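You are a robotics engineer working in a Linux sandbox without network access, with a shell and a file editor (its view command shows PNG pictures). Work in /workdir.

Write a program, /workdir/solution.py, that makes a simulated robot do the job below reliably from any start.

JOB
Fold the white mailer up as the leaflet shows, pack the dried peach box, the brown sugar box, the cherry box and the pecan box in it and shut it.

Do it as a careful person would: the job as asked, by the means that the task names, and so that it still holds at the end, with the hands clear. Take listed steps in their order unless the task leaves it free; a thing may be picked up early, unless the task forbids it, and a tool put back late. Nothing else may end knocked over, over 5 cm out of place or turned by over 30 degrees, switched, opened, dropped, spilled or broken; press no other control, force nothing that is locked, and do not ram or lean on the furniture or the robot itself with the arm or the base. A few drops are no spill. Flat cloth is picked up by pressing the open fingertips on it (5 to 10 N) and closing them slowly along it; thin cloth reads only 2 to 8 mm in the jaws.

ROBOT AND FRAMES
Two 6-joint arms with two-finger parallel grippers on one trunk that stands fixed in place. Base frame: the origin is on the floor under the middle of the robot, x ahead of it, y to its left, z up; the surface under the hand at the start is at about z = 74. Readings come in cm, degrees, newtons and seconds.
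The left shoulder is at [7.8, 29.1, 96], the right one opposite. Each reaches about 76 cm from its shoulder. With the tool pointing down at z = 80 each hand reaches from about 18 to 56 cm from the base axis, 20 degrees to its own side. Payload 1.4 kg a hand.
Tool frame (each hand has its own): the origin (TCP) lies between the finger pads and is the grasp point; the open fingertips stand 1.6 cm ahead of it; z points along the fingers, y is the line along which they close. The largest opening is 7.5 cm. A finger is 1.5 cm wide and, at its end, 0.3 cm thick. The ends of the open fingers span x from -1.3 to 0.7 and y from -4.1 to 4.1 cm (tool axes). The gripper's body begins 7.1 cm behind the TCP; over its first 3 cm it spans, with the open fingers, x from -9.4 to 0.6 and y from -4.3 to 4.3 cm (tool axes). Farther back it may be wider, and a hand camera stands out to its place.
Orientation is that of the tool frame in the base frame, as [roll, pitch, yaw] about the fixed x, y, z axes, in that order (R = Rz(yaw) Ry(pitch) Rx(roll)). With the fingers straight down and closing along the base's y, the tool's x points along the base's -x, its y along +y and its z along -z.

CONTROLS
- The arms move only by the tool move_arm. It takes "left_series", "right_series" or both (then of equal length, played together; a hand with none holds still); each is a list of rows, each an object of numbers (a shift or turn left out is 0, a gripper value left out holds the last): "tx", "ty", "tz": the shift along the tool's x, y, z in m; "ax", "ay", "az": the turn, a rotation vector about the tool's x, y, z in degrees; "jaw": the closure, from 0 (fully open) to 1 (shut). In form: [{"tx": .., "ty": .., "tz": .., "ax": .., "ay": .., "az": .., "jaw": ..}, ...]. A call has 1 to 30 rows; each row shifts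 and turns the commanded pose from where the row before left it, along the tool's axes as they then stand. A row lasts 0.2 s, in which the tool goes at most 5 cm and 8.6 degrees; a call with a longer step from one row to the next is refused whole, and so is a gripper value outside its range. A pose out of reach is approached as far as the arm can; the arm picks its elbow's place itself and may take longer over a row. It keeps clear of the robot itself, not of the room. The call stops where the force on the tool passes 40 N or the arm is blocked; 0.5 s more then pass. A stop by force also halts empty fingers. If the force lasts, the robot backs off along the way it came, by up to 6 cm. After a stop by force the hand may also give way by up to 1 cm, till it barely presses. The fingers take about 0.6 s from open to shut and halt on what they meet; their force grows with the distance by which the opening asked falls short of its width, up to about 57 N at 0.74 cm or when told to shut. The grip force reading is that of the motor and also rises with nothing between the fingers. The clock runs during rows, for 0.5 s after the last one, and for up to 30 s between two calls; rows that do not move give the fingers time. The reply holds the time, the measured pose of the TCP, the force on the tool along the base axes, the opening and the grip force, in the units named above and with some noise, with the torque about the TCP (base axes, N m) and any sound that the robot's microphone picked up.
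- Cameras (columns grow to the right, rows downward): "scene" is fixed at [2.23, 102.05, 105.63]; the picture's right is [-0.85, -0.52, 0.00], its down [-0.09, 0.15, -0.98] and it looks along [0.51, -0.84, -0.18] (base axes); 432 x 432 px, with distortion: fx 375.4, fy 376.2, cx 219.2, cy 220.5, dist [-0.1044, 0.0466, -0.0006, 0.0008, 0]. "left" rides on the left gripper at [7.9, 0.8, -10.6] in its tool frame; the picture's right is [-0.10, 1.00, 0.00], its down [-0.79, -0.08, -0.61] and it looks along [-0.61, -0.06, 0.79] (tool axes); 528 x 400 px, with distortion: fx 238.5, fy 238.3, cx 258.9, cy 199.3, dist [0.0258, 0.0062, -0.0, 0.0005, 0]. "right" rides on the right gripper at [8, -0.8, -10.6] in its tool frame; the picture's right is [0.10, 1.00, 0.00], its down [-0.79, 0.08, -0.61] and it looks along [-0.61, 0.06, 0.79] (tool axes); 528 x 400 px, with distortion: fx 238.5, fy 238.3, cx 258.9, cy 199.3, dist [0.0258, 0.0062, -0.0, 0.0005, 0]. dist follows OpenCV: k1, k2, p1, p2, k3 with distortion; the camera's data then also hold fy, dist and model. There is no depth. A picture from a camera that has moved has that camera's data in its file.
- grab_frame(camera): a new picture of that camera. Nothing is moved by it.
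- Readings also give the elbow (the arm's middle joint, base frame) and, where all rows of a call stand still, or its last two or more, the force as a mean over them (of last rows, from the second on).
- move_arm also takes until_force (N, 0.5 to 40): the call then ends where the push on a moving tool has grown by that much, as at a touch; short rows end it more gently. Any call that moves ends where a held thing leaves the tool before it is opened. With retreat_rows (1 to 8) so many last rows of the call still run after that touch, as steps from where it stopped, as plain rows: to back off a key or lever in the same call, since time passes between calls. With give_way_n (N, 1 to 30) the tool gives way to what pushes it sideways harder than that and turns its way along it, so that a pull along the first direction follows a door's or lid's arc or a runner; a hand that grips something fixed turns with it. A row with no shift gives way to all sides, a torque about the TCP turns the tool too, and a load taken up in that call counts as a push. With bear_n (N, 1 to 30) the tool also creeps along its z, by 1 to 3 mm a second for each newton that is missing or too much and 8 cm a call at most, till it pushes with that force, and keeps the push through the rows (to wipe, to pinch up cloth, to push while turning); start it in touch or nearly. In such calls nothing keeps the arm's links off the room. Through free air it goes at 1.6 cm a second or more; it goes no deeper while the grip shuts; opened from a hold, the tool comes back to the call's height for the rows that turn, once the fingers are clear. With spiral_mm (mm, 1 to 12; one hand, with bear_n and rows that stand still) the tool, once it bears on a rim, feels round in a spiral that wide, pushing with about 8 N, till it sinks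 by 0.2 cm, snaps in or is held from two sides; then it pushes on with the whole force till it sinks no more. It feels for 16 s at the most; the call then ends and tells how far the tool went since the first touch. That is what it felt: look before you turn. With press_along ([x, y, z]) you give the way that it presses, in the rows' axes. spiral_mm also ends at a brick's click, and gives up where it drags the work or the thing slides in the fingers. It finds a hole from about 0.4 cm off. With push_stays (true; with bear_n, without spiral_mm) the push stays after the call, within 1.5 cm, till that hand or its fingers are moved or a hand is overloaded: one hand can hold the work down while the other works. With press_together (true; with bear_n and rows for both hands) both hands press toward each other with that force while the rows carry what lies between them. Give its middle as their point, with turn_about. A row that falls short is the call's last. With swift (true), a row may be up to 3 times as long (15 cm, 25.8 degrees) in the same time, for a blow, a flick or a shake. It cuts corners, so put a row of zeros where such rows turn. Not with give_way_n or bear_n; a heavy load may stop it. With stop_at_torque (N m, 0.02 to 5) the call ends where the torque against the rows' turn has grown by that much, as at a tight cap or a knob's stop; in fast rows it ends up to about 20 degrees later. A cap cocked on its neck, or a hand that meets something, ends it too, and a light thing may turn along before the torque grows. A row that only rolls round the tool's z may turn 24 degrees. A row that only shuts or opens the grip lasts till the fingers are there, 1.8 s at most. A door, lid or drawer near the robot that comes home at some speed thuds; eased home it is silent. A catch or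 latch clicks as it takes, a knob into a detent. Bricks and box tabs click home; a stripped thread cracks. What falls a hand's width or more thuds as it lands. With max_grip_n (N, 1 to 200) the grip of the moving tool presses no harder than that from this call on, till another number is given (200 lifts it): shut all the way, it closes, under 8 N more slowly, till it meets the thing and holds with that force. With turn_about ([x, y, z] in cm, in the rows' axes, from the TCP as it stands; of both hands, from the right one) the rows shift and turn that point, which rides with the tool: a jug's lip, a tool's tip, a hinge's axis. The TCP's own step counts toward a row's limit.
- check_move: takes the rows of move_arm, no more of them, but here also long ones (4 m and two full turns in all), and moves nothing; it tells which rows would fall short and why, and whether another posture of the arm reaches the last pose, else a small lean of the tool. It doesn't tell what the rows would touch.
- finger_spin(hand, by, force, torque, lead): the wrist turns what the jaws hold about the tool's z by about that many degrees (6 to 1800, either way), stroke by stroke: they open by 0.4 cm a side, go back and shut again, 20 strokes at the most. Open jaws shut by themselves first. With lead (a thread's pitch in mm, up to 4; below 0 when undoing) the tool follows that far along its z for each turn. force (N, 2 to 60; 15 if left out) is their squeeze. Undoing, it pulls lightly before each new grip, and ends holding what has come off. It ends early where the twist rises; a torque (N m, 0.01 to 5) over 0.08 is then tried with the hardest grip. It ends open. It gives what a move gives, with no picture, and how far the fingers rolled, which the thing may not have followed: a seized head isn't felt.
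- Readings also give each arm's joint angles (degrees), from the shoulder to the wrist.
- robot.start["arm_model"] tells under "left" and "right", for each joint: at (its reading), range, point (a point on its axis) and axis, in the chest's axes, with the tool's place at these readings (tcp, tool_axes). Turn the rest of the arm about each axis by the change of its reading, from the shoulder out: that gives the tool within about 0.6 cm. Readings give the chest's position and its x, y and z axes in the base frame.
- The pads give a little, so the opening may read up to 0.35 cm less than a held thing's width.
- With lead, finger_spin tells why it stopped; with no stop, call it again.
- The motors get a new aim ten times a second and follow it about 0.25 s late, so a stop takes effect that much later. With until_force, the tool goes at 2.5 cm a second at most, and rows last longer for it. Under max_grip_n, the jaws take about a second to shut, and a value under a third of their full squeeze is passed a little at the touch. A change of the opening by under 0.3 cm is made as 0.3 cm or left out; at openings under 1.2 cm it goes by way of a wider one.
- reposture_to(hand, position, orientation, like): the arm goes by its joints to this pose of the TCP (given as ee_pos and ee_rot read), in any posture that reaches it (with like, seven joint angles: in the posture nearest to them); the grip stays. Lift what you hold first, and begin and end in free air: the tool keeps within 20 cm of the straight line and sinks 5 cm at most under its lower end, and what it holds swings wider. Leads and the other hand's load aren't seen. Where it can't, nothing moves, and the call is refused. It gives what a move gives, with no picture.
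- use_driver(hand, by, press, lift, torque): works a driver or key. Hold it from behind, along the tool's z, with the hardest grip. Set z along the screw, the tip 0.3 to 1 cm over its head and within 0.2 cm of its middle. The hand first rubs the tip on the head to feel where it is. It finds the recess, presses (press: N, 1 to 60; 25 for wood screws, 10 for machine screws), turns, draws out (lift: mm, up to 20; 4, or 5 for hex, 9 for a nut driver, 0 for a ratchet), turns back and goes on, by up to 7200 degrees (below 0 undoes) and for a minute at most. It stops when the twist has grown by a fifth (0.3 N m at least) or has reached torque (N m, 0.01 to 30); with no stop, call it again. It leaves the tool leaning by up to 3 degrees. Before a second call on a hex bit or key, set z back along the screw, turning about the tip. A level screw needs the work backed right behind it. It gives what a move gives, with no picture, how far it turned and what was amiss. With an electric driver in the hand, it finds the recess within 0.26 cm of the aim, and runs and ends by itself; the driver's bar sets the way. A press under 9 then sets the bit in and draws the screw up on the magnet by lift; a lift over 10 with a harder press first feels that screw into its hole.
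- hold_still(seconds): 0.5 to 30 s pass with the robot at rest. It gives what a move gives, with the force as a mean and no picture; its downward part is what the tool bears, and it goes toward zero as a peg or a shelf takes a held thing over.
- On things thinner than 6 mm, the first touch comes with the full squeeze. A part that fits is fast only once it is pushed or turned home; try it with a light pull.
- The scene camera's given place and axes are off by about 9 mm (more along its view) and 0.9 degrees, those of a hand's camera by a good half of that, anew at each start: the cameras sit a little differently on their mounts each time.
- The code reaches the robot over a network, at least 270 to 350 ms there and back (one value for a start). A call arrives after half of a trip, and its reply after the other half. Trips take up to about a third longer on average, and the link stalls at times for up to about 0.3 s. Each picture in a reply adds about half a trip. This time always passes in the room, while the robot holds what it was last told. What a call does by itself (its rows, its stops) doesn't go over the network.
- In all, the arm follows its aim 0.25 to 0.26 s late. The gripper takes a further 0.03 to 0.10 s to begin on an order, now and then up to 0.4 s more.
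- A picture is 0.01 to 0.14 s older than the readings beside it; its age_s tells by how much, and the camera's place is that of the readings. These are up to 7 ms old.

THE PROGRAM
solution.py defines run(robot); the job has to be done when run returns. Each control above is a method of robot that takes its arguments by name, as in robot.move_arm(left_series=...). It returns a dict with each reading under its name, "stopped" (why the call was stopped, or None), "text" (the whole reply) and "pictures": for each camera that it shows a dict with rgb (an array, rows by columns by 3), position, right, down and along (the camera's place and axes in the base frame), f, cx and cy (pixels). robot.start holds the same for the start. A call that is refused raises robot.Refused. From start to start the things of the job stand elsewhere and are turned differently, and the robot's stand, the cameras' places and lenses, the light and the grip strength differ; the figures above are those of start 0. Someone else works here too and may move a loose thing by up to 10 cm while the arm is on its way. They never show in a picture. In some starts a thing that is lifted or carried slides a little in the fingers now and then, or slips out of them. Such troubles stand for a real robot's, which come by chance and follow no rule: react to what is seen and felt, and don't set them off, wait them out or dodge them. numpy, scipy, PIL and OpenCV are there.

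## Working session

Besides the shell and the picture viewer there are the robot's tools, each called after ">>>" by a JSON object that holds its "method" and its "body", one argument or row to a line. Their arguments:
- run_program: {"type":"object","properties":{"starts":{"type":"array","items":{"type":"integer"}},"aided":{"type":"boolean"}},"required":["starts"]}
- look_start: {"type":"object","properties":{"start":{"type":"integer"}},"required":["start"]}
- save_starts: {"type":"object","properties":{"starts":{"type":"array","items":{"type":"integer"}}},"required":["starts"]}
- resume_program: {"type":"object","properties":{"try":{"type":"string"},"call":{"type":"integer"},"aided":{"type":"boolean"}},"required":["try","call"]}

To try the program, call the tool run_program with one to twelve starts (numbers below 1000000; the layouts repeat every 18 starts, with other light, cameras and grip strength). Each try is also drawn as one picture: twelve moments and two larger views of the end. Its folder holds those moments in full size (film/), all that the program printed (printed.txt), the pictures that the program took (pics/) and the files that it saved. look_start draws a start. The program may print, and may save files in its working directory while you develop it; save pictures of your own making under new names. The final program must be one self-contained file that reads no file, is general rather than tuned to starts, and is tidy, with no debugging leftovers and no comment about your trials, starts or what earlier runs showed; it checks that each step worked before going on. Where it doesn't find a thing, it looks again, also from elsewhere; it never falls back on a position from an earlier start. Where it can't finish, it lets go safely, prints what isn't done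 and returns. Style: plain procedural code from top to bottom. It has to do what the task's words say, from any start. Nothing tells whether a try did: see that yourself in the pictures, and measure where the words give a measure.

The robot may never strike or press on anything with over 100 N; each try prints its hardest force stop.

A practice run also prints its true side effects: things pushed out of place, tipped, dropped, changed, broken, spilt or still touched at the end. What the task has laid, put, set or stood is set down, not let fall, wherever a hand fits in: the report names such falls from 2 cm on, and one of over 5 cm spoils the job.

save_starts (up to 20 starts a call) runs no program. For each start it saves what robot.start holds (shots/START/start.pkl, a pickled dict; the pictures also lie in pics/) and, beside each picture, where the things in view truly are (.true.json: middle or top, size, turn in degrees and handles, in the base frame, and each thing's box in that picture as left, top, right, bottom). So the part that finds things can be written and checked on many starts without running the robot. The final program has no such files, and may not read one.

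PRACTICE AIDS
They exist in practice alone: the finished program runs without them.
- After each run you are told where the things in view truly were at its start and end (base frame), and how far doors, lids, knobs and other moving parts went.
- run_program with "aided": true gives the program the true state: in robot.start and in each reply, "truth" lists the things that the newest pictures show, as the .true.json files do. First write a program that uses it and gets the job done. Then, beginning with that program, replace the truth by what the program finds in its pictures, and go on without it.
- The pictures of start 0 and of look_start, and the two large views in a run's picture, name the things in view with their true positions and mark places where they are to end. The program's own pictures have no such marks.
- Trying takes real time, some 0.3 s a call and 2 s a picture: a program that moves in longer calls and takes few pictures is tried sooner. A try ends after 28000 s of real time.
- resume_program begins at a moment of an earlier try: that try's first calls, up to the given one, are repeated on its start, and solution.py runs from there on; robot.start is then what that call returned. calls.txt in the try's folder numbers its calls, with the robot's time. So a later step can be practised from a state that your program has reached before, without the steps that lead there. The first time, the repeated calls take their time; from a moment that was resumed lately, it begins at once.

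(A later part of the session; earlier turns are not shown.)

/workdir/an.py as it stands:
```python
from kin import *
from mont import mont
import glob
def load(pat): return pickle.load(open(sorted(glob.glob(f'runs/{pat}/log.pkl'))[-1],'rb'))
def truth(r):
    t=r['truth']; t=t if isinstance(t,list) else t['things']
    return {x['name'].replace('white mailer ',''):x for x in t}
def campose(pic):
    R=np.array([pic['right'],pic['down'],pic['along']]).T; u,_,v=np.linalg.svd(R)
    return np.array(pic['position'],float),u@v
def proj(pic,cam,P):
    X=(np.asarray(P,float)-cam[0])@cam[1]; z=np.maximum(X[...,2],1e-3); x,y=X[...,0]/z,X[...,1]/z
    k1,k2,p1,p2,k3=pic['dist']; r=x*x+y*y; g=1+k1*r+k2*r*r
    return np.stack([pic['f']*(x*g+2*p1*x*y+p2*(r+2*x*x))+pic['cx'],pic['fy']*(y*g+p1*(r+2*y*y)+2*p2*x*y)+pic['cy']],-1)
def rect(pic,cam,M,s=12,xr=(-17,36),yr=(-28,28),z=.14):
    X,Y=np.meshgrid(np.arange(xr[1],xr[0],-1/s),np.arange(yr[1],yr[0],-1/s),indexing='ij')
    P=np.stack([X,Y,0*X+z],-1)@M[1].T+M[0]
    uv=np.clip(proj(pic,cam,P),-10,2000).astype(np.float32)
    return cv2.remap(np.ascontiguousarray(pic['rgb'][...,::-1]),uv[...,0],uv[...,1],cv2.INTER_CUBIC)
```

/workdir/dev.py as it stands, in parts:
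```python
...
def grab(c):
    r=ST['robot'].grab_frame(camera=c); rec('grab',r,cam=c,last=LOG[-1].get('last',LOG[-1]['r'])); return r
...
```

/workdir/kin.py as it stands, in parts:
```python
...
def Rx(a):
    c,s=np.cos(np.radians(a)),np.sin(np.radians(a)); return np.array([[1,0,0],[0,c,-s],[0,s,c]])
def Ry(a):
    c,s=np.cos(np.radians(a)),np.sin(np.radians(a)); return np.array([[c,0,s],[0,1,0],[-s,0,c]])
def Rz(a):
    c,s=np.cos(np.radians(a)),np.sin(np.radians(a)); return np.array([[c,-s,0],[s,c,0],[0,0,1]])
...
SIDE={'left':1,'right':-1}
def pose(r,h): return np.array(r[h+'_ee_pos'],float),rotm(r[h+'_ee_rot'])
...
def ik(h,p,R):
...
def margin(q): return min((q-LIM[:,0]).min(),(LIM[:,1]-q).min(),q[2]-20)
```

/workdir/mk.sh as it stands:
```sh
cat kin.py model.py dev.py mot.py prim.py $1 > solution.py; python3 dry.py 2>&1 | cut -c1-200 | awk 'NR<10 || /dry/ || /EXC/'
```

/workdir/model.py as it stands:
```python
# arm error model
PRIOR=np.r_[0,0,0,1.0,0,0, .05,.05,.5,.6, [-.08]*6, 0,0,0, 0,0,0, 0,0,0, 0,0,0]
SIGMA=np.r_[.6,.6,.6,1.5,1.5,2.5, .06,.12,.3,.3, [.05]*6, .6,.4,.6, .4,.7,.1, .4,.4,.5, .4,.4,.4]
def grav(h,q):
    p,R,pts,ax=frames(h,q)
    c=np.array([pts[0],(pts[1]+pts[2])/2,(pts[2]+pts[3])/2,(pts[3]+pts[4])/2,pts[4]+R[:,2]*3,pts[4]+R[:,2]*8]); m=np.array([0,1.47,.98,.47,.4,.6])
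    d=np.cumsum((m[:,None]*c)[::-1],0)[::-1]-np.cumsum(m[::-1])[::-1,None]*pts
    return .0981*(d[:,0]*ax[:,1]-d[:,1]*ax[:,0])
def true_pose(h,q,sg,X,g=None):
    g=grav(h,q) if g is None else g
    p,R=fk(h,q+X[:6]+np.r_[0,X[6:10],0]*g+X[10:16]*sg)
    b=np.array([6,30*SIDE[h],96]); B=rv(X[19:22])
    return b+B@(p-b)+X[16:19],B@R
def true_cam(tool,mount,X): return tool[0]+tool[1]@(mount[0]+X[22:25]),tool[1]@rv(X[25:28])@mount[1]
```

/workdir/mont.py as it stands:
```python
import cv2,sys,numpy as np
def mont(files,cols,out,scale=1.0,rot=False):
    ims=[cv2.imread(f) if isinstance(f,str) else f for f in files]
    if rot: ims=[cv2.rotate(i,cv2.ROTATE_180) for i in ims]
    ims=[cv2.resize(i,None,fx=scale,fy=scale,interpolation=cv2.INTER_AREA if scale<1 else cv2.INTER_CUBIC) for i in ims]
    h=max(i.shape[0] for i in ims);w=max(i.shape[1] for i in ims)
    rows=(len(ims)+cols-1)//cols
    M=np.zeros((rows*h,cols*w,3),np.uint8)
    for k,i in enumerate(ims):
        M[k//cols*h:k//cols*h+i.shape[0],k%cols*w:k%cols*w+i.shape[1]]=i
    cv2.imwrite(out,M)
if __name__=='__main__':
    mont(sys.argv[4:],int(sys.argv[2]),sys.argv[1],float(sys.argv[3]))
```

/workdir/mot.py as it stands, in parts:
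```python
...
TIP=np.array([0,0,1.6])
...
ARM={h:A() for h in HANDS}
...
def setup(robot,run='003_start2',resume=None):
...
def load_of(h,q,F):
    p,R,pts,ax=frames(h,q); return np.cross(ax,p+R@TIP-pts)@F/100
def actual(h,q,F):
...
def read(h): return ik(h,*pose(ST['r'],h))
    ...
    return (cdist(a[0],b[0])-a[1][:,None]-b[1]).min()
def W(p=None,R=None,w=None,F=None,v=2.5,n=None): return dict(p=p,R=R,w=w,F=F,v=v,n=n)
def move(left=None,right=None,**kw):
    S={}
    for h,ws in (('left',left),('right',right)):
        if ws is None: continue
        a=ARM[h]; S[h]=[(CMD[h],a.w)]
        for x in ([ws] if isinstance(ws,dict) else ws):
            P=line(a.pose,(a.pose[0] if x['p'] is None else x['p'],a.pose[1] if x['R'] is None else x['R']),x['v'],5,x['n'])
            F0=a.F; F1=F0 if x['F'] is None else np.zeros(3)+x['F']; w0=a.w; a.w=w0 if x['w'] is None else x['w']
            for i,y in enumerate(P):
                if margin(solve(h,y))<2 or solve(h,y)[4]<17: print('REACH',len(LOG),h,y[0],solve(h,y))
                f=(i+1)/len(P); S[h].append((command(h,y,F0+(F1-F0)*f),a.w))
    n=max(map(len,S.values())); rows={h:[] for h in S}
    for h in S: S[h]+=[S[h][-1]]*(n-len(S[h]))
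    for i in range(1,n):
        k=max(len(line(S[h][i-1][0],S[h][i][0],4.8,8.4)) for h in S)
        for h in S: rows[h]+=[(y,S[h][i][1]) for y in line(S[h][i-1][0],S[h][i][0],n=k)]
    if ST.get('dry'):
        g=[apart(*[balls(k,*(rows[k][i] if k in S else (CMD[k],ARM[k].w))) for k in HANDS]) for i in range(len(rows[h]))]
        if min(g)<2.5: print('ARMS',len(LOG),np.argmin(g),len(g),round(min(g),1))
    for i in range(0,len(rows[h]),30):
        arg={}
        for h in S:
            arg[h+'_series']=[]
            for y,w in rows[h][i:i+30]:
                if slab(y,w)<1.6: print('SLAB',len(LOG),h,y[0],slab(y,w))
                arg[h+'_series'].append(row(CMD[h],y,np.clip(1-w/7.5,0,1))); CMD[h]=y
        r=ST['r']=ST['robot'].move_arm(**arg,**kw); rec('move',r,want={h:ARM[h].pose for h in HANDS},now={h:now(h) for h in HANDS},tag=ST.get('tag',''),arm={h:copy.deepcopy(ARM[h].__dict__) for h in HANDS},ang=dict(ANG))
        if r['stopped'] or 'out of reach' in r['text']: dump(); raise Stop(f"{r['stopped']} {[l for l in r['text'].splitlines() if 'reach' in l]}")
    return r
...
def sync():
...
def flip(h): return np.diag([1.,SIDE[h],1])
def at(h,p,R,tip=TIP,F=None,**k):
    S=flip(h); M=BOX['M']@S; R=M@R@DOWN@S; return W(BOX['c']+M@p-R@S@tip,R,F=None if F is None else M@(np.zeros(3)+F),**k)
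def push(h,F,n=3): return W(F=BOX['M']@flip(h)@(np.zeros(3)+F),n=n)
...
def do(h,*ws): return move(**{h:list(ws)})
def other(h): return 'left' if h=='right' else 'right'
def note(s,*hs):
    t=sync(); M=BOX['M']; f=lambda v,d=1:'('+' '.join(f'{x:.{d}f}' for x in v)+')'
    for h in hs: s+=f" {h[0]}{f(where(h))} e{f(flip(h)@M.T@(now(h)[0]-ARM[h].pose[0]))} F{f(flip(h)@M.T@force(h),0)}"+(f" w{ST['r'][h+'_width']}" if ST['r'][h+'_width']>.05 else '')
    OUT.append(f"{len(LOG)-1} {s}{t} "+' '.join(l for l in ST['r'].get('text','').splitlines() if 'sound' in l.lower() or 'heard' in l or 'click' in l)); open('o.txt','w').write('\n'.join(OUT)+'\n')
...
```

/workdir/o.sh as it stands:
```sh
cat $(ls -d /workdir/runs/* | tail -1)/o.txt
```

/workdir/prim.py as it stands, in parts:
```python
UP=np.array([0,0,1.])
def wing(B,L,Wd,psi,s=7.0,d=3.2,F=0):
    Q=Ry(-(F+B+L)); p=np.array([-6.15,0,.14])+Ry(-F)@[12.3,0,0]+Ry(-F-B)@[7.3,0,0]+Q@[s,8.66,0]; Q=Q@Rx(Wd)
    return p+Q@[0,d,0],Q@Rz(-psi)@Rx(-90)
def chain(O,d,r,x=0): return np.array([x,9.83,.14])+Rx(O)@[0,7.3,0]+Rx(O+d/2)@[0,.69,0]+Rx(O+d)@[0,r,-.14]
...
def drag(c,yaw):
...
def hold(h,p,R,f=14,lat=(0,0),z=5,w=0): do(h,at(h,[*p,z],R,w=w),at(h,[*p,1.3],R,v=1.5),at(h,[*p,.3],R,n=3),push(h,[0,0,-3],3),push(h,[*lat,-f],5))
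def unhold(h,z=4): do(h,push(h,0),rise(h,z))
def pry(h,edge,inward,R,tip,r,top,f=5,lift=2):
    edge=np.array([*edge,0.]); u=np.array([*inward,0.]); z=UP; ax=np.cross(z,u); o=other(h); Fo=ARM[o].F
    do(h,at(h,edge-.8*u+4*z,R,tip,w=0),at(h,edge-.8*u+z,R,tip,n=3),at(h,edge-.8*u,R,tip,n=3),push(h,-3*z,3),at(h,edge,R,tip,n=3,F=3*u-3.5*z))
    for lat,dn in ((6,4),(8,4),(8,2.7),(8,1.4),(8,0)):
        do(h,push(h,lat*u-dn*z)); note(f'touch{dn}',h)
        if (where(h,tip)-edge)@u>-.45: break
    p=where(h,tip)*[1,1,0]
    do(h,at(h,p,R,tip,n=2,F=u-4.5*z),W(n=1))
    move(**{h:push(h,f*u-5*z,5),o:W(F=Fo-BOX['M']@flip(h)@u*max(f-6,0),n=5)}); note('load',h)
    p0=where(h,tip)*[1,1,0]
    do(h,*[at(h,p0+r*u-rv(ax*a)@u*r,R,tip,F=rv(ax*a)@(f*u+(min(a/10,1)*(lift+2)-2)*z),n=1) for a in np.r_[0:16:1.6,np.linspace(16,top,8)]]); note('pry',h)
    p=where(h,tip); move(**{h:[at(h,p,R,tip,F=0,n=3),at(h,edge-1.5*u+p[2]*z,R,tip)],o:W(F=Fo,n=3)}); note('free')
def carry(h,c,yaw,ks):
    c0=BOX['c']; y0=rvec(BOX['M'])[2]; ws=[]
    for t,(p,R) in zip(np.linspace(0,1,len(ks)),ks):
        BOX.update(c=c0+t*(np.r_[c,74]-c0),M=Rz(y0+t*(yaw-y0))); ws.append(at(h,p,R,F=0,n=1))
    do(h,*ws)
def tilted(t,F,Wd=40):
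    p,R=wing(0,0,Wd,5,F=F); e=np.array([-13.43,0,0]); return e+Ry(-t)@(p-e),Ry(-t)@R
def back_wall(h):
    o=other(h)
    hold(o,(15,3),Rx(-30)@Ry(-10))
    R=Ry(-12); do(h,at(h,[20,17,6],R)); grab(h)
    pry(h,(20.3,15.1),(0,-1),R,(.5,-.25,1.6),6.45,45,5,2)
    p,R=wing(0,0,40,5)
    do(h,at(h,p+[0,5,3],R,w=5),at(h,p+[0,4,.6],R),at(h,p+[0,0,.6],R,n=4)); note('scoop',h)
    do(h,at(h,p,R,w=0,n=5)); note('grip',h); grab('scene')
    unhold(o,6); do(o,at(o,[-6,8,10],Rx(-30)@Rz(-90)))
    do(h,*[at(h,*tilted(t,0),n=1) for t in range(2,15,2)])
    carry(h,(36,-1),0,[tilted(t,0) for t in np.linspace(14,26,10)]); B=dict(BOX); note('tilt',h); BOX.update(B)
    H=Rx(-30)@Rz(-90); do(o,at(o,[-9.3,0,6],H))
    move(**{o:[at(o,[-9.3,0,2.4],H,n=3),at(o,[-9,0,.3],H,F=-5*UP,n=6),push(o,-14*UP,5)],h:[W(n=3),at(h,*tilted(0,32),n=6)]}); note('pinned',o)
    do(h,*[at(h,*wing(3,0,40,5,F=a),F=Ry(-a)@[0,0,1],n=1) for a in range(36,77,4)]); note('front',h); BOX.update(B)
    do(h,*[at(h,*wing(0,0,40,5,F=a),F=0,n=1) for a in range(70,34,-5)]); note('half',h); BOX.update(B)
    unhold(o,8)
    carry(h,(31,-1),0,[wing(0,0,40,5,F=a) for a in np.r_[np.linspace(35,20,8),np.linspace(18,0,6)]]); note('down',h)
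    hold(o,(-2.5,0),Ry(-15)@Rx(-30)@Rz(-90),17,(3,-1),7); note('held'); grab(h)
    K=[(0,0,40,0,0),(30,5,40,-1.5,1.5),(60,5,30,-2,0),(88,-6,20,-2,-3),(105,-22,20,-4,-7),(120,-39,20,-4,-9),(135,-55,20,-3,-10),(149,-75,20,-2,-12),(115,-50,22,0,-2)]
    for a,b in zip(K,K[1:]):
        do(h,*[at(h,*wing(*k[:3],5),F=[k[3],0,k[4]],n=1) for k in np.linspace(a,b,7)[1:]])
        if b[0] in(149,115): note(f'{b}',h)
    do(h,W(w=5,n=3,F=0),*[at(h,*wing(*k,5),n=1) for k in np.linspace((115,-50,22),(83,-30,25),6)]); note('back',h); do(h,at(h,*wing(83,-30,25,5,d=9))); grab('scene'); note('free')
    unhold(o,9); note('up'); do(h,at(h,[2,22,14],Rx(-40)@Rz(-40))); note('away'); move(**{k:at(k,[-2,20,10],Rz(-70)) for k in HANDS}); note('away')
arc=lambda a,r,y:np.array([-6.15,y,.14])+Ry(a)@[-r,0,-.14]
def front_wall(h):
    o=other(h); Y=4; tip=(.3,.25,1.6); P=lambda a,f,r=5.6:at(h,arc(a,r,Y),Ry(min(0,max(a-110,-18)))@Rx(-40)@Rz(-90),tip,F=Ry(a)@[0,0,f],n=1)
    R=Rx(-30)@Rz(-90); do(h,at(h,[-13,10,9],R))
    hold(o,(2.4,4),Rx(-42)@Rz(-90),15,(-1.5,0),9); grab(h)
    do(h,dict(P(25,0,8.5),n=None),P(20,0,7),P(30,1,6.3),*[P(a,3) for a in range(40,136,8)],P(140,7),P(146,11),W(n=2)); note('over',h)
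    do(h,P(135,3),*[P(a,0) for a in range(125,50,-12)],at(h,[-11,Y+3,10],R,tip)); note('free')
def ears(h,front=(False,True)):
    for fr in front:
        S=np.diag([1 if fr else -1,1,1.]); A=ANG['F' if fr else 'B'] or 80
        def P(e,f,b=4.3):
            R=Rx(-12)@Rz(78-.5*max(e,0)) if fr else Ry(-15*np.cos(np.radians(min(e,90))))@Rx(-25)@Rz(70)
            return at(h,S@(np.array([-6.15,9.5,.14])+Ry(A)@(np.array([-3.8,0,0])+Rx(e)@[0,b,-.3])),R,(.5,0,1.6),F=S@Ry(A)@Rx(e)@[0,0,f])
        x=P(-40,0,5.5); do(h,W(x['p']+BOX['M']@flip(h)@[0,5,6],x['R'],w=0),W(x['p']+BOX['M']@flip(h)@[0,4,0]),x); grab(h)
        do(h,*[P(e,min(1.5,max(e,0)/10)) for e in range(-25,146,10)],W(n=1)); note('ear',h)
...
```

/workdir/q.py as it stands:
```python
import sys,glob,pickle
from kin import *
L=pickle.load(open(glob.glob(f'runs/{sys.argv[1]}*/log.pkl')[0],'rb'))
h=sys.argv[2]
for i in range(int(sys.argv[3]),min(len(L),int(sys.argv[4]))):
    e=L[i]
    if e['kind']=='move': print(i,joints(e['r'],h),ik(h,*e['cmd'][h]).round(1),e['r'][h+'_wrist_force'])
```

```bash
cd /workdir; python3 - <<'E'
s=open('prim.py').read()
s=s[:s.index('def tilted')]+'''PSI=12
def tilted(t,F,Wd=40):
    p,R=wing(0,0,Wd,PSI,F=F); e=np.array([-13.43,0,0]); return e+Ry(-t)@(p-e),Ry(-t)@R
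def back_wall(h):
    o=other(h)
    hold(o,(15,3),Rx(-30)@Ry(-10))
    R=Ry(-12); do(h,at(h,[20,17,6],R)); grab(h)
    pry(h,(20.3,15.1),(0,-1),R,(.5,-.25,1.6),6.45,45,5,2)
    p,R=wing(0,0,40,PSI)
    do(h,at(h,p+[0,5,3],R,w=5),at(h,p+[0,4,.6],R),at(h,p+[0,0,.6],R,n=4)); note('scoop',h)
    do(h,at(h,p,R,w=0,n=5)); note('grip',h); grab('scene')
    H=Rx(-30)@Rz(-90); unhold(o,6); do(o,at(o,[-3,8,11],H))
    do(h,*[at(h,*tilted(t,0),n=1) for t in range(2,15,2)])
    carry(h,(36,-1),0,[tilted(t,0) for t in np.linspace(14,26,10)]); B=dict(BOX); note('tilt',h); BOX.update(B)
    do(o,at(o,[-9.3,0,6],H))
    move(**{o:[at(o,[-9.3,0,2.4],H,n=3),at(o,[-9,0,.3],H,F=-5*UP,n=6),push(o,-14*UP,5)],h:[W(n=3),at(h,*tilted(0,32),n=6)]}); note('pinned',o); BOX.update(B)
    do(h,*[at(h,*wing(3,0,40,PSI,F=a),F=Ry(-a)@[0,0,1],n=1) for a in range(36,77,4)]); note('front',h); BOX.update(B)
    do(h,*[at(h,*wing(0,0,40,PSI,F=a),F=0,n=1) for a in range(70,24,-5)]); note('half',h); BOX.update(B)
    H=Ry(-15)@H; unhold(o,6); do(o,at(o,[-4,0,5],H),at(o,[-3.4,0,2.2],H,n=3))
    move(**{o:[at(o,[-3,0,.3],H,F=-7*UP,n=8),push(o,[1,0,-17],5)],h:[at(h,*wing(48*t,4*t,40-6*t,PSI,F=25-25*t),F=0,n=1) for t in np.arange(1,11)/10]}); note('floor',o,h); grab(h)
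    K=[(48,4,34,0,0),(70,0,26,-2,-1),(90,-10,20,-2,-3),(105,-25,20,-4,-7),(120,-41,20,-4,-9),(135,-58,20,-3,-10),(150,-76,20,-2,-13),(166,-93,20,-1,-17),(125,-62,22,0,-2)]
    for a,b in zip(K,K[1:]):
        do(h,*[at(h,*wing(*k[:3],PSI),F=[k[3],0,k[4]],n=1) for k in np.linspace(a,b,6)[1:]])
        if b[0] in(150,166,125): note(f'{b}',h)
    do(h,*[at(h,*wing(*k,PSI),F=0,n=1) for k in np.linspace((125,-62,22),(92,-42,25),6)]); note('back',h)
    unhold(o,10); carry(h,(40,0),0,[wing(92,-42,25,PSI)]*6); note('carried',h)
    do(h,W(w=4,n=3),at(h,*wing(92,-42,25,PSI,d=9))); grab('scene'); note('free')
    do(h,at(h,[2,22,14],Rx(-40)@Rz(-40))); note('away')
arc=lambda a,r,y:np.array([-6.15,y,.14])+Ry(a)@[-r,0,-.14]
def front_wall(h):
    o=other(h); Y=4.5; tip=(.3,.25,1.6); P=lambda a,f,r=5.6:at(h,arc(a,r,Y),Ry(min(0,max(a-110,-18)))@Rx(-40)@Rz(-90),tip,F=Ry(a)@[0,0,f],n=1)
    R=Rx(-30)@Rz(-90); do(h,at(h,[-13,10,9],R))
    hold(o,(2.2,4),Ry(-8)@Rx(-42)@Rz(-90),15,(-1.5,0),9); grab(h)
    do(h,dict(P(25,0,8.5),n=None),P(20,0,7),P(30,1,6.3),*[P(a,3) for a in range(40,136,8)],*[P(a,(a-120)/3.3) for a in range(138,167,4)],W(n=2)); note('over',h)
    do(h,P(158,8),P(152,4),P(145,2),*[P(a,0) for a in range(135,70,-8)],at(h,[-10,Y+3,11],R,tip)); note('free')
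def ears(h,front=(True,False)):
    o=other(h); R=Rx(-50)@Rz(85)
    do(h,at(h,[-6,22,12],Rx(-25)@Rz(-45)),at(h,[-6,22,11],Rx(-30)@Rz(30)))
    hold(o,(0,3),Rx(-33)@Rz(-90),14,(0,-1),10)
    for fr in front:
        s=1 if fr else -1
        def P(e,f,b=4.3,w=None,lean=0):
            n=np.array([s*np.cos(np.radians(e)),-np.sin(np.radians(e)),0]); p=np.array([s*(-6.15+lean+b*np.sin(np.radians(e))),9.5+b*np.cos(np.radians(e)),3.9])-.3*n
            w=max(0,s*p[0]+6.15-lean+np.interp(e,(90,125),(1.8,.3))) if w is None else w
            return at(h,p,R,(0,-s*(w/2+.1),1.6),w=w,F=f*n*[e<90,1,0],n=1)
        x=P(-68,0,5); do(h,W(x['p']+BOX['M']@flip(h)@[0,8,3],R,w=0),W(x['p']+BOX['M']@flip(h)@[0,4,0]),dict(x,n=3)); grab(h)
        do(h,*[P(e,np.interp(e,(-30,0),(0,1.3))) for e in range(-55,126,10)]); note('ear',h)
        move(**{h:[P(135,1),P(145,1),P(155,0),P(166,0),W(n=3)]},max_grip_n=9); note('pinch',h)
        do(h,*[P(160,0,w=w,lean=.7) for w in (2,3,4,5,6,7.3)],W(n=1)); note('open',h)
        p=ARM[h].pose[0]+BOX['M']@flip(h)@[0,7,1]; do(h,W(p,v=1),W(p+BOX['M']@flip(h)@[0,7,2])); note('free')
def side(h):
    R=Ry(-15); tip=(.5,-.25,1.6); z=UP
    do(h,at(h,[0,27,8],R,w=0)); grab(h)
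    pry(h,(0,24.88),(0,-1),R,tip,8.7,48,5.5,1.5)
    Q=Rx(-40)@R
    do(h,at(h,[0,26.5,2],Q,tip),at(h,[0,26,.4],Q,tip,n=4),at(h,[0,23.5,.4],Q,tip,n=4)); note('under',h)
    P=lambda o,d,r,t,f,w:at(h,chain(o,d,r,-.8),Rx(-t)@R,(.5,-w/2-.2,1.6),w=w,F=Rx(o+d)@[0,0,f]*[1,d<95,1],n=1)
    K=[(0,0,6,40,0,0),(16,45,5,40,1,0),(42,55,4.5,35,1,0),(75,52,4.5,25,1.2,7.5),(89,66,4.5,10,2,7.5),(90,92,4.5,0,2.5,7.5),(90,115,4.5,-4,2.5,5.3),(90,140,4.5,-2,2,3.9),(90,165,4.5,0,1,2),(90,180,4.5,0,0,.6)]
    for a,b in zip(K,K[1:]):
        move(**{h:[P(*k) for k in np.linspace(a,b,7)[1:]]},max_grip_n=200); note(f'{b}',h)
    grab('scene'); grab(other(h))
    do(h,W(w=0,n=3)); note('shut',h)
'''
open('prim.py','w').write(s)
E
cat > e18.py <<'E'
def main(robot):
    setup(robot); grab('scene'); sync()
    drag((27.5,0),0); back_wall('left'); front_wall('left'); unhold('right',3); ears('left'); side('left')
    h='left'; do(h,W(w=3,n=3)); note('free')
E
sh mk.sh e18.py
```

```text
ARMS 43 10 11 1.8
ARMS 44 0 22 2.3
REACH 51 left [31.12 21.38 83.82] [ 48.27  29.72 121.01  65.27 149.52 121.68]
REACH 51 left [30.97 21.3  83.68] [ 49.82  35.96 116.96  74.17 150.45 132.28]
REACH 51 left [30.82 21.23 83.55] [ 51.09  42.28 112.88  83.13 150.53 142.84]
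REACH 51 left [30.67 21.15 83.41] [ 52.1   48.46 108.92  91.72 149.84 152.89]
REACH 51 left [30.52 21.08 83.27] [ 52.86  54.35 105.12  99.65 148.37 162.09]
REACH 51 left [30.37 21.   83.14] [ 53.38  59.9  101.5  106.81 146.52 170.29]
REACH 51 left [30.21 20.93 83.  ] [  53.68   65.1    98.01  113.22  144.28 -182.51]
dry ok 90
```

```bash
cd /workdir; cat > t3.py <<'E'
exec(''.join(open(f).read() for f in ('kin.py','model.py','dev.py','mot.py','prim.py')))
h='left'
for cy in (0,8):
  BOX.update(c=np.array([40,cy,74.]),M=np.eye(3))
  for name,pts in (('front',[(-10.8,11.4),(-6,13.8),(-5,9.5),(-5.5,5.3)]),('back',[(10.8,11.4),(6,13.8),(5,9.5),(5.5,5.3)])):
    print(cy,name)
    for roll in (20,30,40,50):
        print(' roll',roll,[(pre,yaw,round(min(margin(ik(h,*(lambda x:(x['p'],x['R']))(at(h,[*p,3.9],Rz(pre)@Rx(-roll)@Rz(yaw))))) for p in pts))) for pre,yaw in ((0,90),(0,80),(0,70),(-15,90),(-15,80),(15,80),(0,-90))])
E
python3 t3.py
```

```text
0 front
 roll 20 [(0, 90, 0), (0, 80, 10), (0, 70, 21), (-15, 90, 17), (-15, 80, 27), (15, 80, -7), (0, -90, 42)]
 roll 30 [(0, 90, 3), (0, 80, 13), (0, 70, 23), (-15, 90, 21), (-15, 80, 31), (15, 80, -6), (0, -90, 36)]
 roll 40 [(0, 90, 4), (0, 80, 15), (0, 70, 25), (-15, 90, 25), (-15, 80, 35), (15, 80, -6), (0, -90, 31)]
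 roll 50 [(0, 90, 5), (0, 80, 15), (0, 70, 25), (-15, 90, 29), (-15, 80, 38), (15, 80, -8), (0, -90, 27)]
0 back
 roll 20 [(0, 90, 7), (0, 80, 17), (0, 70, 27), (-15, 90, 24), (-15, 80, 28), (15, 80, 0), (0, -90, 38)]
 roll 30 [(0, 90, 9), (0, 80, 19), (0, 70, 29), (-15, 90, 27), (-15, 80, 26), (15, 80, 1), (0, -90, 44)]
 roll 40 [(0, 90, 10), (0, 80, 21), (0, 70, 31), (-15, 90, 25), (-15, 80, 23), (15, 80, 1), (0, -90, 42)]
 roll 50 [(0, 90, 11), (0, 80, 21), (0, 70, 31), (-15, 90, 19), (-15, 80, 16), (15, 80, -2), (0, -90, 39)]
8 front
 roll 20 [(0, 90, 15), (0, 80, 25), (0, 70, 35), (-15, 90, 31), (-15, 80, 41), (15, 80, 8), (0, -90, 35)]
 roll 30 [(0, 90, 19), (0, 80, 29), (0, 70, 35), (-15, 90, 37), (-15, 80, 44), (15, 80, 11), (0, -90, 32)]
 roll 40 [(0, 90, 24), (0, 80, 34), (0, 70, 37), (-15, 90, 43), (-15, 80, 42), (15, 80, 13), (0, -90, 28)]
 roll 50 [(0, 90, 28), (0, 80, 38), (0, 70, 38), (-15, 90, 36), (-15, 80, 35), (15, 80, 14), (0, -90, 19)]
8 back
 roll 20 [(0, 90, 18), (0, 80, 28), (0, 70, 37), (-15, 90, 27), (-15, 80, 25), (15, 80, 12), (0, -90, 37)]
 roll 30 [(0, 90, 22), (0, 80, 32), (0, 70, 37), (-15, 90, 22), (-15, 80, 20), (15, 80, 14), (0, -90, 33)]
 roll 40 [(0, 90, 25), (0, 80, 35), (0, 70, 36), (-15, 90, 15), (-15, 80, 13), (15, 80, 15), (0, -90, 28)]
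 roll 50 [(0, 90, 28), (0, 80, 35), (0, 70, 34), (-15, 90, 4), (-15, 80, 0), (15, 80, 15), (0, -90, 21)]
```

```bash
cd /workdir; python3 - <<'E'
s=open('prim.py').read()
s=s.replace("@[0,8,3],R,w=0)","@[0,8,3],x['R'],w=0)").replace("Rx(-50)@Rz(85)","Rx(-50)@Rz(83)").replace("(2.2,4),Ry(-8)@","(2.2,4),Ry(-2)@")
open('prim.py','w').write(s)
E
sh mk.sh e18.py
```

```text
ARMS 43 10 11 1.8
ARMS 44 0 22 2.5
dry ok 85
```

```bash
cd /workdir; sed -i 's/(2.2,4),Ry(-2)/(2.2,4.5),Ry(-2)/; s/Y=4.5; tip/Y=5; tip/' prim.py; sh mk.sh e18.py
```

```text
ARMS 43 10 11 1.8
dry ok 85
```

>>> {"method": "run_program", "body": {
  "starts": [2],
  "aided": true
}}

```text
start 2: the program ran to its end; ended at 107 s after 44 calls; force stops 0; side effects: none; picture: runs/045_start2/film.png
truly, at the start (base frame, cm): white mailer middle [39.0, 1.5, 74.1], turned -98.0 degrees; dried peach box middle [56.1, 38.4, 75.2], turned -106.0 degrees; white mailer inside top [39.4, 1.5, 74.3], turned -98.0 degrees; brown sugar box middle [49.1, -33.2, 75.2], turned 78.0 degrees; cherry box middle [35.1, 34.0, 75.0], turned 117.0 degrees; pecan box middle [29.1, -28.4, 75.0], turned 1.0 degrees; white mailer left front ear middle [31.1, 15.0, 74.1], turned to -0.0 degrees (shut 90.0, open 0.0); white mailer right front ear middle [27.8, -9.3, 74.1], turned to -0.0 degrees (shut 90.0, open 0.0); white mailer left outer wall middle [40.9, 14.9, 74.1], turned to 0.0 degrees (shut 90.0, open 0.0); white mailer left wall top middle [41.4, 18.8, 74.1], turned to 0.0 degrees (shut 90.0, open 0.0); white mailer front wall middle [29.4, 2.8, 74.1], turned to 0.0 degrees (shut 90.0, open 0.0); white mailer left inner wall middle [41.9, 22.7, 74.1], turned to 0.0 degrees (shut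 90.0, open 0.0); white mailer right outer wall middle [37.2, -11.9, 74.1], turned to -0.0 degrees (shut 90.0, open 0.0); white mailer right wall top middle [36.7, -15.8, 74.1], turned to 0.0 degrees (shut 90.0, open 0.0); white mailer right inner wall middle [36.2, -19.7, 74.1], turned to 0.0 degrees (shut 90.0, open 0.0); white mailer left back ear middle [50.3, 12.4, 74.1], turned to 0.0 degrees (shut 90.0, open 0.0)
truly, at the end (base frame, cm): white mailer middle [32.4, -1.5, 74.2], turned -67.0 degrees; dried peach box middle [56.1, 38.4, 75.2], turned -106.0 degrees; white mailer inside top [32.8, -1.4, 74.3], turned -67.0 degrees; brown sugar box middle [49.1, -33.2, 75.2], turned 78.0 degrees; cherry box middle [35.1, 34.0, 75.0], turned 117.0 degrees; pecan box middle [28.9, -29.3, 75.0], turned -8.0 degrees; white mailer left front ear middle [19.0, 6.0, 75.7], turned to 0.0 degrees (shut 90.0, open 0.0); white mailer back wall middle [40.4, 1.9, 76.8], turned to 45.4 degrees (shut 90.0, open 0.0); white mailer left outer wall middle [27.0, 10.8, 74.2], turned to 0.0 degrees (shut 90.0, open 0.0); white mailer front wall middle [23.8, -5.3, 75.8], turned to 27.0 degrees (shut 90.0, open 0.0); white mailer left wall top middle [25.5, 14.5, 74.2], turned to 0.0 degrees (shut 90.0, open 0.0); white mailer lid middle [46.7, 4.7, 83.5], turned to -1.4 degrees (shut 90.0, open 0.0); white mailer left inner wall middle [23.9, 18.1, 74.2], turned to 0.1 degrees (shut 90.0, open 0.0); white mailer right back ear middle [45.2, -9.4, 76.7], turned to 0.3 degrees (shut 90.0, open 0.0); white mailer left back ear middle [35.5, 13.1, 76.7], turned to 0.0 degrees (shut 90.0, open 0.0); white mailer right outer wall middle [37.8, -13.9, 74.2], turned to 0.0 degrees (shut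 90.0, open 0.0)
truly, parts that move: white mailer left front ear turns from 90 (shut) to 0 (open) degrees: -0 at the start, -0 to -0 on the way, 0 at the end; white mailer right front ear turns from 90 (shut) to 0 (open) degrees: -0 at the start, -0 to 4.5 on the way, 1.2 at the end; white mailer left outer wall turns from 90 (shut) to 0 (open) degrees: 0 at the start, 0 to 1.7 on the way, 0 at the end; white mailer left wall top turns from 90 (shut) to 0 (open) degrees: 0 at the start, 0 to 0 on the way, 0 at the end; white mailer front wall turns from 90 (shut) to 0 (open) degrees: 0 at the start, 0 to 73.9 on the way, 27 at the end; white mailer left inner wall turns from 90 (shut) to 0 (open) degrees: 0 at the start, 0 to 0.1 on the way, 0.1 at the end; white mailer right outer wall turns from 90 (shut) to 0 (open) degrees: -0 at the start, -0 to 2.1 on the way, 0 at the end; white mailer right wall top turns from 90 (shut) to 0 (open) degrees: 0 at the start, -0.1 to 0.5 on the way, 0.5 at the end
SLAB 4 left [21.42 18.39 75.58] 1.4681028807885923
SLAB 4 left [21.14 18.26 75.59] 1.1349723437432715
SLAB 4 left [20.86 18.13 75.61] 0.8022292248670979
SLAB 4 right [ 21.79 -21.    75.47] 1.5793184085680423
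SLAB 4 right [ 21.62 -21.12  75.48] 1.4505120804011113
SLAB 44 left [22.36 11.94 87.39] 1.5420117272136857
SLAB 44 left [20.78 10.29 86.04] 0.5324569961952683
SLAB 44 left [20.17  7.63 86.46] 0.4622713964262386
SLAB 44 left [18.79  5.69 85.98] 0.0
SLAB 44 left [17.42  3.78 85.49] 0.0
SLAB 44 left [16.05  1.88 84.99] 0.0
```

```bash
cd /workdir; sh o.sh
```

```text
3 drag M[29.5, 0.6, 74.2] -2 t0 
4 drag M[27.6, 0.1, 74.2] 1 t0 
5 dragged M[27.5, 0.1, 74.2] 1 t0 
10 touch4 l(20.5 15.1 0.1) e(-0.3 -0.2 -0.0) F(1 -6 -5) 
12 load l(20.6 15.1 0.2) e(0.1 -0.0 0.1) F(1 -5 -7) 
13 pry l(20.6 14.0 3.8) e(0.0 0.7 -0.8) F(-1 -6 0) lW=35 
14 free lW=14 
15 scoop l(20.1 11.5 2.3) e(-0.3 0.4 -0.5) F(0 -1 0) w4.97 lW=16 
16 grip l(20.2 11.3 2.4) e(-0.2 0.2 0.2) F(0 -1 -1) w0.2 lW=39 M[27.6, 0.1, 74.2] 1 t0 
21 tilt l(17.7 10.6 16.6) e(-0.3 0.1 -0.2) F(0 -0 -0) w0.2 B=2 L=3 lW=32 rfe=4 M[34.6, -1.3, 79.8] 3 t21 
23 pinned r(-8.5 0.0 0.5) e(-0.1 0.1 0.2) F(0 -0 -14) F=26 B=5 L=-1 lW=41 rfe=1 M[35.4, -1.1, 76.9] 0 t27 
24 front l(2.0 11.5 26.1) e(-0.0 0.3 -0.4) F(-1 -0 1) w0.2 F=74 lO=2 rO=2 M[31.5, -1.1, 80.1] 0 t74 
25 half l(17.4 11.4 12.8) e(-0.1 0.2 -0.4) F(-1 1 1) w0.2 F=22 B=1 L=2 M[35.6, -1.1, 76.5] 0 t23 
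28 floor r(-4.0 -0.1 0.3) e(-1.1 0.1 -0.0) F(3 -1 -21) l(14.0 11.8 11.5) e(-0.1 0.2 -0.6) F(-0 -0 1) w0.2 F=26 B=42 L=8 lO=0 lW=35 rO=0 M[35.9, -1.2, 74.1] 0 t0 
35 (150, -76, 20, -2, -13) l(4.3 12.0 13.7) e(3.5 0.3 2.8) F(-4 -0 -17) w0.23 B=92 L=-3 lW=22 
36 (166, -93, 20, -1, -17) l(5.7 11.9 13.5) e(5.4 0.2 4.4) F(-3 0 -23) w0.2 B=76 L=17 lW=23 
37 (125, -62, 22, 0, -2) l(6.9 12.0 14.3) e(2.7 0.3 1.3) F(-7 4 0) w0.2 B=87 L=-15 lW=25 
38 back l(11.1 12.0 13.4) e(1.6 0.5 -0.3) F(-5 2 2) w0.2 B=67 L=-10 lW=27 
40 carried l(13.5 11.8 13.3) e(-0.1 -0.1 -0.4) F(-1 1 1) w0.2 B=51 L=-2 lW=21 rO=2 M[36.6, -1.2, 74.7] 4 t3 
42 free B=49 L=-2 lW=22 rO=0 M[33.6, -1.0, 74.2] 18 t0 
43 away B=45 M[32.4, -1.5, 74.2] 23 t0 
EXC 44 Stop('None ["left hand out of reach, approached as far as the arm can: row 9 (row 9: the arm would meet the robot\'s body; short by 2.4 cm and 5.0 degrees)"]') main:319>front_wall:286>do:201>move:178
```

```bash
cd /workdir; python3 q.py 045 left 28 39; python3 - <<'E'
from an import *
L=load('045*')
for i in range(28,39):
    T=truth(L[i]['r']); print(i,{k:round(v['now']) for k,v in T.items() if k in('back wall','lid','left lid wing','tuck flap')},L[i]['r'].get('left_width'),L[i]['r'].get('right_wrist_force'))
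E
ls runs/045*/film; python3 mont.py v/a.png 2 1.2 $(ls runs/045*/film/* | sed -n '8,9p')
```

```text
28 [  7.5  32.4 106.1   1.3  40.3  -7.1] [  7.5  30.7 107.    0.   38.5  -8.8] [7.9, 0.0, -3.0]
30 [  7.   21.4 127.4 -21.9  34.5 -13.4] [  7.   20.5 128.7 -20.6  30.9 -15.3] [7.4, -1.4, -2.1]
31 [  6.3  17.4 137.5 -32.7  29.4 -21.1] [  6.3  16.7 139.7 -29.7  26.4 -22.1] [7.6, -2.3, -0.5]
32 [  6.7  14.3 142.6 -34.7  29.6 -21.4] [  7.8  15.3 145.7 -25.7  28.9 -19.5] [8.2, 0.7, 0.7]
33 [  7.1  12.9 146.6 -39.   30.2 -21.4] [  8.1  15.  149.8 -28.3  30.3 -19. ] [7.9, 1.5, 3.8]
34 [  7.2  13.8 148.2 -43.6  30.6 -21.5] [  8.2  18.3 152.1 -30.5  32.1 -18.6] [1.4, 4.6, 16.9]
35 [  7.2  15.6 148.4 -46.6  31.2 -21.6] [  7.7  21.7 153.  -30.7  35.  -18.5] [1.3, 3.6, 21.9]
36 [  7.3  19.8 148.8 -55.7  32.5 -22.1] [  7.5  27.1 154.6 -34.2  38.6 -20.4] [5.0, -1.2, 22.5]
37 [  6.9  15.9 134.1 -22.2  32.3 -18. ] [  6.5  16.8 134.  -15.4  28.9 -15.7] [-0.5, -2.3, -2.0]
38 [  6.   27.9 111.4   2.4  32.4 -15.4] [  5.8  29.  110.7   6.8  30.5 -12.8] [-3.9, -1.2, -1.5]
28 {'left lid wing': 35, 'back wall': 42, 'lid': 8, 'tuck flap': 0} 0.2 [-4.5, -1.1, 26.5]
29 {'left lid wing': 35, 'back wall': 42, 'lid': 8, 'tuck flap': 0} None None
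30 {'left lid wing': 28, 'back wall': 65, 'lid': 3, 'tuck flap': 0} 0.2 [-4.4, -1.9, 26.1]
31 {'left lid wing': 22, 'back wall': 81, 'lid': -1} 0.2 [-3.5, -1.2, 25.7]
32 {'left lid wing': 22, 'back wall': 95, 'lid': -13} 0.2 [-4.2, -1.1, 26.0]
33 {'left lid wing': 22, 'back wall': 101, 'lid': -18} 0.2 [-3.7, -1.5, 25.2]
34 {'left lid wing': 22, 'back wall': 97, 'lid': -10} 0.23 [-4.1, -0.7, 25.0]
35 {'left lid wing': 22, 'back wall': 92, 'lid': -3} 0.23 [-3.5, -1.3, 25.4]
36 {'left lid wing': 23, 'back wall': 76, 'lid': 17} 0.2 [-4.9, -1.3, 24.8]
37 {'left lid wing': 25, 'back wall': 87, 'lid': -15} 0.2 [-5.0, -1.3, 25.8]
38 {'left lid wing': 27, 'back wall': 67, 'lid': -10, 'tuck flap': 0} 0.2 [-4.4, -0.9, 26.3]
00_0s.png
01_7s.png
02_14s.png
03_28s.png
04_44s.png
05_53s.png
06_58s.png
07_70s.png
08_84s.png
09_95s.png
10_102s.png
11_107s.png
```

View /workdir/v/a.png

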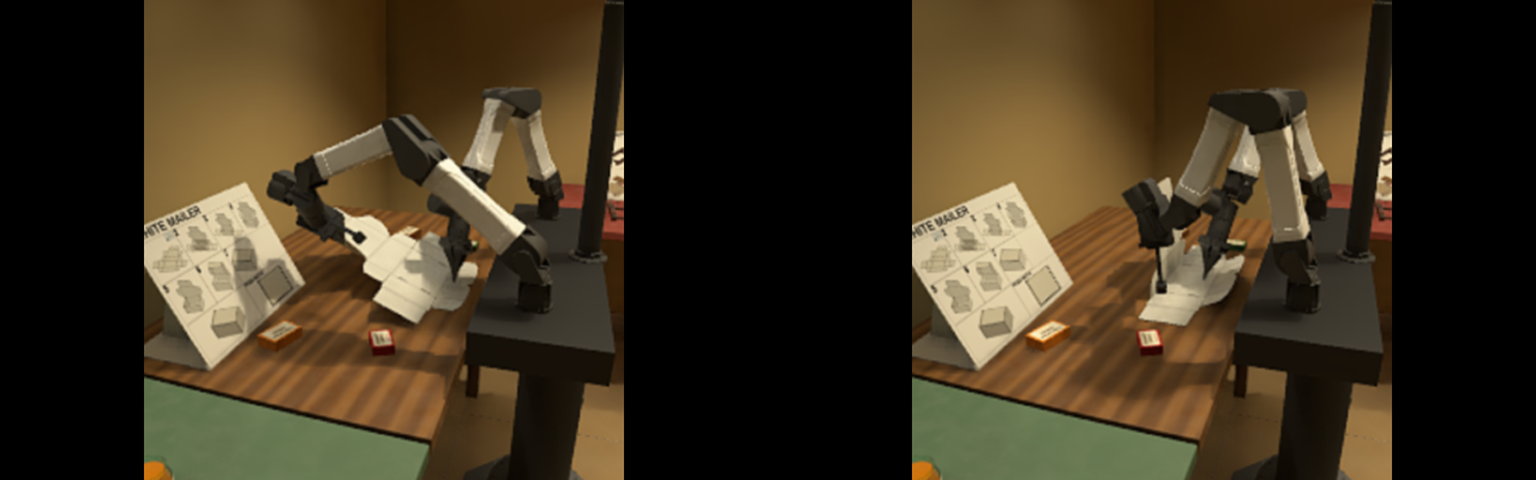

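```bash
cd /workdir; python3 - <<'E'
s=open('mot.py').read()
s=s.replace("return np.cross(ax,p+R@TIP-pts)@F/100","return (np.cross(ax,p+R@TIP-pts)@F[:3]+(ax@F[3:] if len(F)>3 else 0))/100")
s=s.replace("F0=a.F; F1=F0 if x['F'] is None else np.zeros(3)+x['F']","F0=six(a.F); F1=F0 if x['F'] is None else six(x['F'])")
s=s.replace("def W(p=None","def six(F): return np.r_[F,np.zeros(6)][:6]\ndef W(p=None")
s=s.replace("F=None if F is None else M@(np.zeros(3)+F),**k)","F=None if F is None else np.r_[M@six(F)[:3],SIDE[h]*M@six(F)[3:]],**k)")
open('mot.py','w').write(s)
s=open('prim.py').read()
s=s.replace("Fo=ARM[o].F\n","Fo=ARM[o].F[:3]\n")
s=s.replace("carry(h,(36,-1),0,[tilted(t,0) for t in np.linspace(14,26,10)])","carry(h,(40,0),0,[tilted(t,0) for t in np.linspace(14,32,14)])").replace("at(h,*tilted(0,32),n=6)","at(h,*tilted(0,38),n=6)").replace("range(36,77,4)","range(40,77,4)").replace("range(70,24,-5)","range(72,31,-5)").replace("F=25-25*t","F=32-32*t").replace("[-9.3,0,2.4]","[-9.3,0,2.8]").replace("[-3.4,0,2.2]","[-3,0,2.8]")
a=s.index("    K=[(48,4,34"); b=s.index("arc=lambda")
s=s[:a]+'''    K=[(48,4,34,0,0,0),(62,-6,28,-3,1.5,30),(85,-24,22,-4,-1,30),(105,-40,20,-4,-4,25),(120,-53,20,-4,-7,18),(135,-66,20,-3,-9,12),(150,-79,20,-2,-13,0),(166,-93,20,-1,-17,-10),(125,-62,22,0,-2,0)]
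    for a,b in zip(K,K[1:]):
        do(h,*[at(h,*wing(*k[:3],PSI),F=[k[3],0,k[4],0,k[5],0],n=1) for k in np.linspace(a,b,6)[1:]]); note(f'{b[:2]}',h)
    do(h,*[at(h,*wing(*k,PSI),F=0,n=1) for k in np.linspace((125,-62,22),(88,-44,25),6)]); note('back',h)
    do(h,W(w=4,n=3),at(h,*wing(88,-44,25,PSI,d=9))); grab('scene'); note('free')
    do(h,at(h,[2,22,14],Rx(-40)@Rz(-40))); unhold(o,3); note('away')
'''+s[b:]
s=s.replace("15,(-1.5,0),9); grab(h)","15,(-1.5,0),3); grab(h)").replace("14,(0,-1),10)","14,(0,-1),3)")
open('prim.py','w').write(s)
E
sed -i 's/27.5/28.5/' e18.py; sh mk.sh e18.py
```

```text
ARMS 42 10 11 1.7
dry ok 84
```

>>> {"method": "run_program", "body": {
  "starts": [2],
  "aided": true
}}

```text
start 2: the program ran to its end; ended at 97 s after 39 calls; force stops 0; side effects: gift is still touched; picture: runs/046_start2/film.png
truly, at the start (base frame, cm): white mailer middle [39.0, 1.5, 74.1], turned -98.0 degrees; dried peach box middle [56.1, 38.4, 75.2], turned -106.0 degrees; white mailer inside top [39.4, 1.5, 74.3], turned -98.0 degrees; brown sugar box middle [49.1, -33.2, 75.2], turned 78.0 degrees; cherry box middle [35.1, 34.0, 75.0], turned 117.0 degrees; pecan box middle [29.1, -28.4, 75.0], turned 1.0 degrees; white mailer left front ear middle [31.1, 15.0, 74.1], turned to -0.0 degrees (shut 90.0, open 0.0); white mailer right front ear middle [27.8, -9.3, 74.1], turned to -0.0 degrees (shut 90.0, open 0.0); white mailer left outer wall middle [40.9, 14.9, 74.1], turned to 0.0 degrees (shut 90.0, open 0.0); white mailer left wall top middle [41.4, 18.8, 74.1], turned to 0.0 degrees (shut 90.0, open 0.0); white mailer front wall middle [29.4, 2.8, 74.1], turned to 0.0 degrees (shut 90.0, open 0.0); white mailer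 left inner wall middle [41.9, 22.7, 74.1], turned to 0.0 degrees (shut 90.0, open 0.0); white mailer right outer wall middle [37.2, -11.9, 74.1], turned to -0.0 degrees (shut 90.0, open 0.0); white mailer right wall top middle [36.7, -15.8, 74.1], turned to 0.0 degrees (shut 90.0, open 0.0); white mailer right inner wall middle [36.2, -19.7, 74.1], turned to 0.0 degrees (shut 90.0, open 0.0); white mailer left back ear middle [50.3, 12.4, 74.1], turned to 0.0 degrees (shut 90.0, open 0.0)
truly, at the end (base frame, cm): white mailer middle [39.9, 0.0, 74.1], turned -89.0 degrees; dried peach box middle [56.1, 38.4, 75.2], turned -106.0 degrees; white mailer inside top [40.3, 0.0, 74.3], turned -89.0 degrees; brown sugar box middle [49.1, -33.2, 75.2], turned 78.0 degrees; cherry box middle [35.1, 34.0, 75.0], turned 117.0 degrees; pecan box middle [29.1, -28.4, 75.0], turned 1.0 degrees; white mailer left lid wing middle [50.6, 11.4, 86.2], turned to 21.4 degrees (shut 90.0, open 0.0); white mailer front wall middle [30.6, -0.2, 76.0], turned to 30.8 degrees (shut 90.0, open 0.0); white mailer back wall middle [46.6, 0.1, 77.8], turned to 81.4 degrees (shut 90.0, open 0.0); white mailer left back ear middle [48.0, 11.8, 77.4], turned to -36.9 degrees (shut 90.0, open 0.0); white mailer right front ear middle [30.9, -12.4, 76.0], turned to 1.2 degrees (shut 90.0, open 0.0); white mailer right outer wall middle [40.1, -13.5, 74.1], turned to -0.0 degrees (shut 90.0, open 0.0); white mailer lid middle [51.5, 0.2, 85.5], turned to -37.8 degrees (shut 90.0, open 0.0); white mailer left front ear middle [30.5, 12.1, 75.9], turned to 0.0 degrees (shut 90.0, open 0.0); white mailer left outer wall middle [39.7, 13.5, 74.2], turned to 0.0 degrees (shut 90.0, open 0.0); white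 mailer tuck flap middle [58.2, 0.3, 91.9], turned to 0.0 degrees (shut 90.0, open 0.0)
truly, parts that move: white mailer left front ear turns from 90 (shut) to 0 (open) degrees: -0 at the start, -0 to -0 on the way, 0 at the end; white mailer right front ear turns from 90 (shut) to 0 (open) degrees: -0 at the start, -0 to 4.3 on the way, 1.2 at the end; white mailer left outer wall turns from 90 (shut) to 0 (open) degrees: 0 at the start, 0 to 1.7 on the way, 0 at the end; white mailer left wall top turns from 90 (shut) to 0 (open) degrees: 0 at the start, -0.1 to 0 on the way, -0 at the end; white mailer front wall turns from 90 (shut) to 0 (open) degrees: 0 at the start, 0 to 71.7 on the way, 30.8 at the end; white mailer left inner wall turns from 90 (shut) to 0 (open) degrees: 0 at the start, 0 to 0.1 on the way, 0 at the end; white mailer right outer wall turns from 90 (shut) to 0 (open) degrees: -0 at the start, -0 to 1.9 on the way, -0 at the end; white mailer right wall top turns from 90 (shut) to 0 (open) degrees: 0 at the start, -0.1 to 0.5 on the way, 0.5 at the end
```

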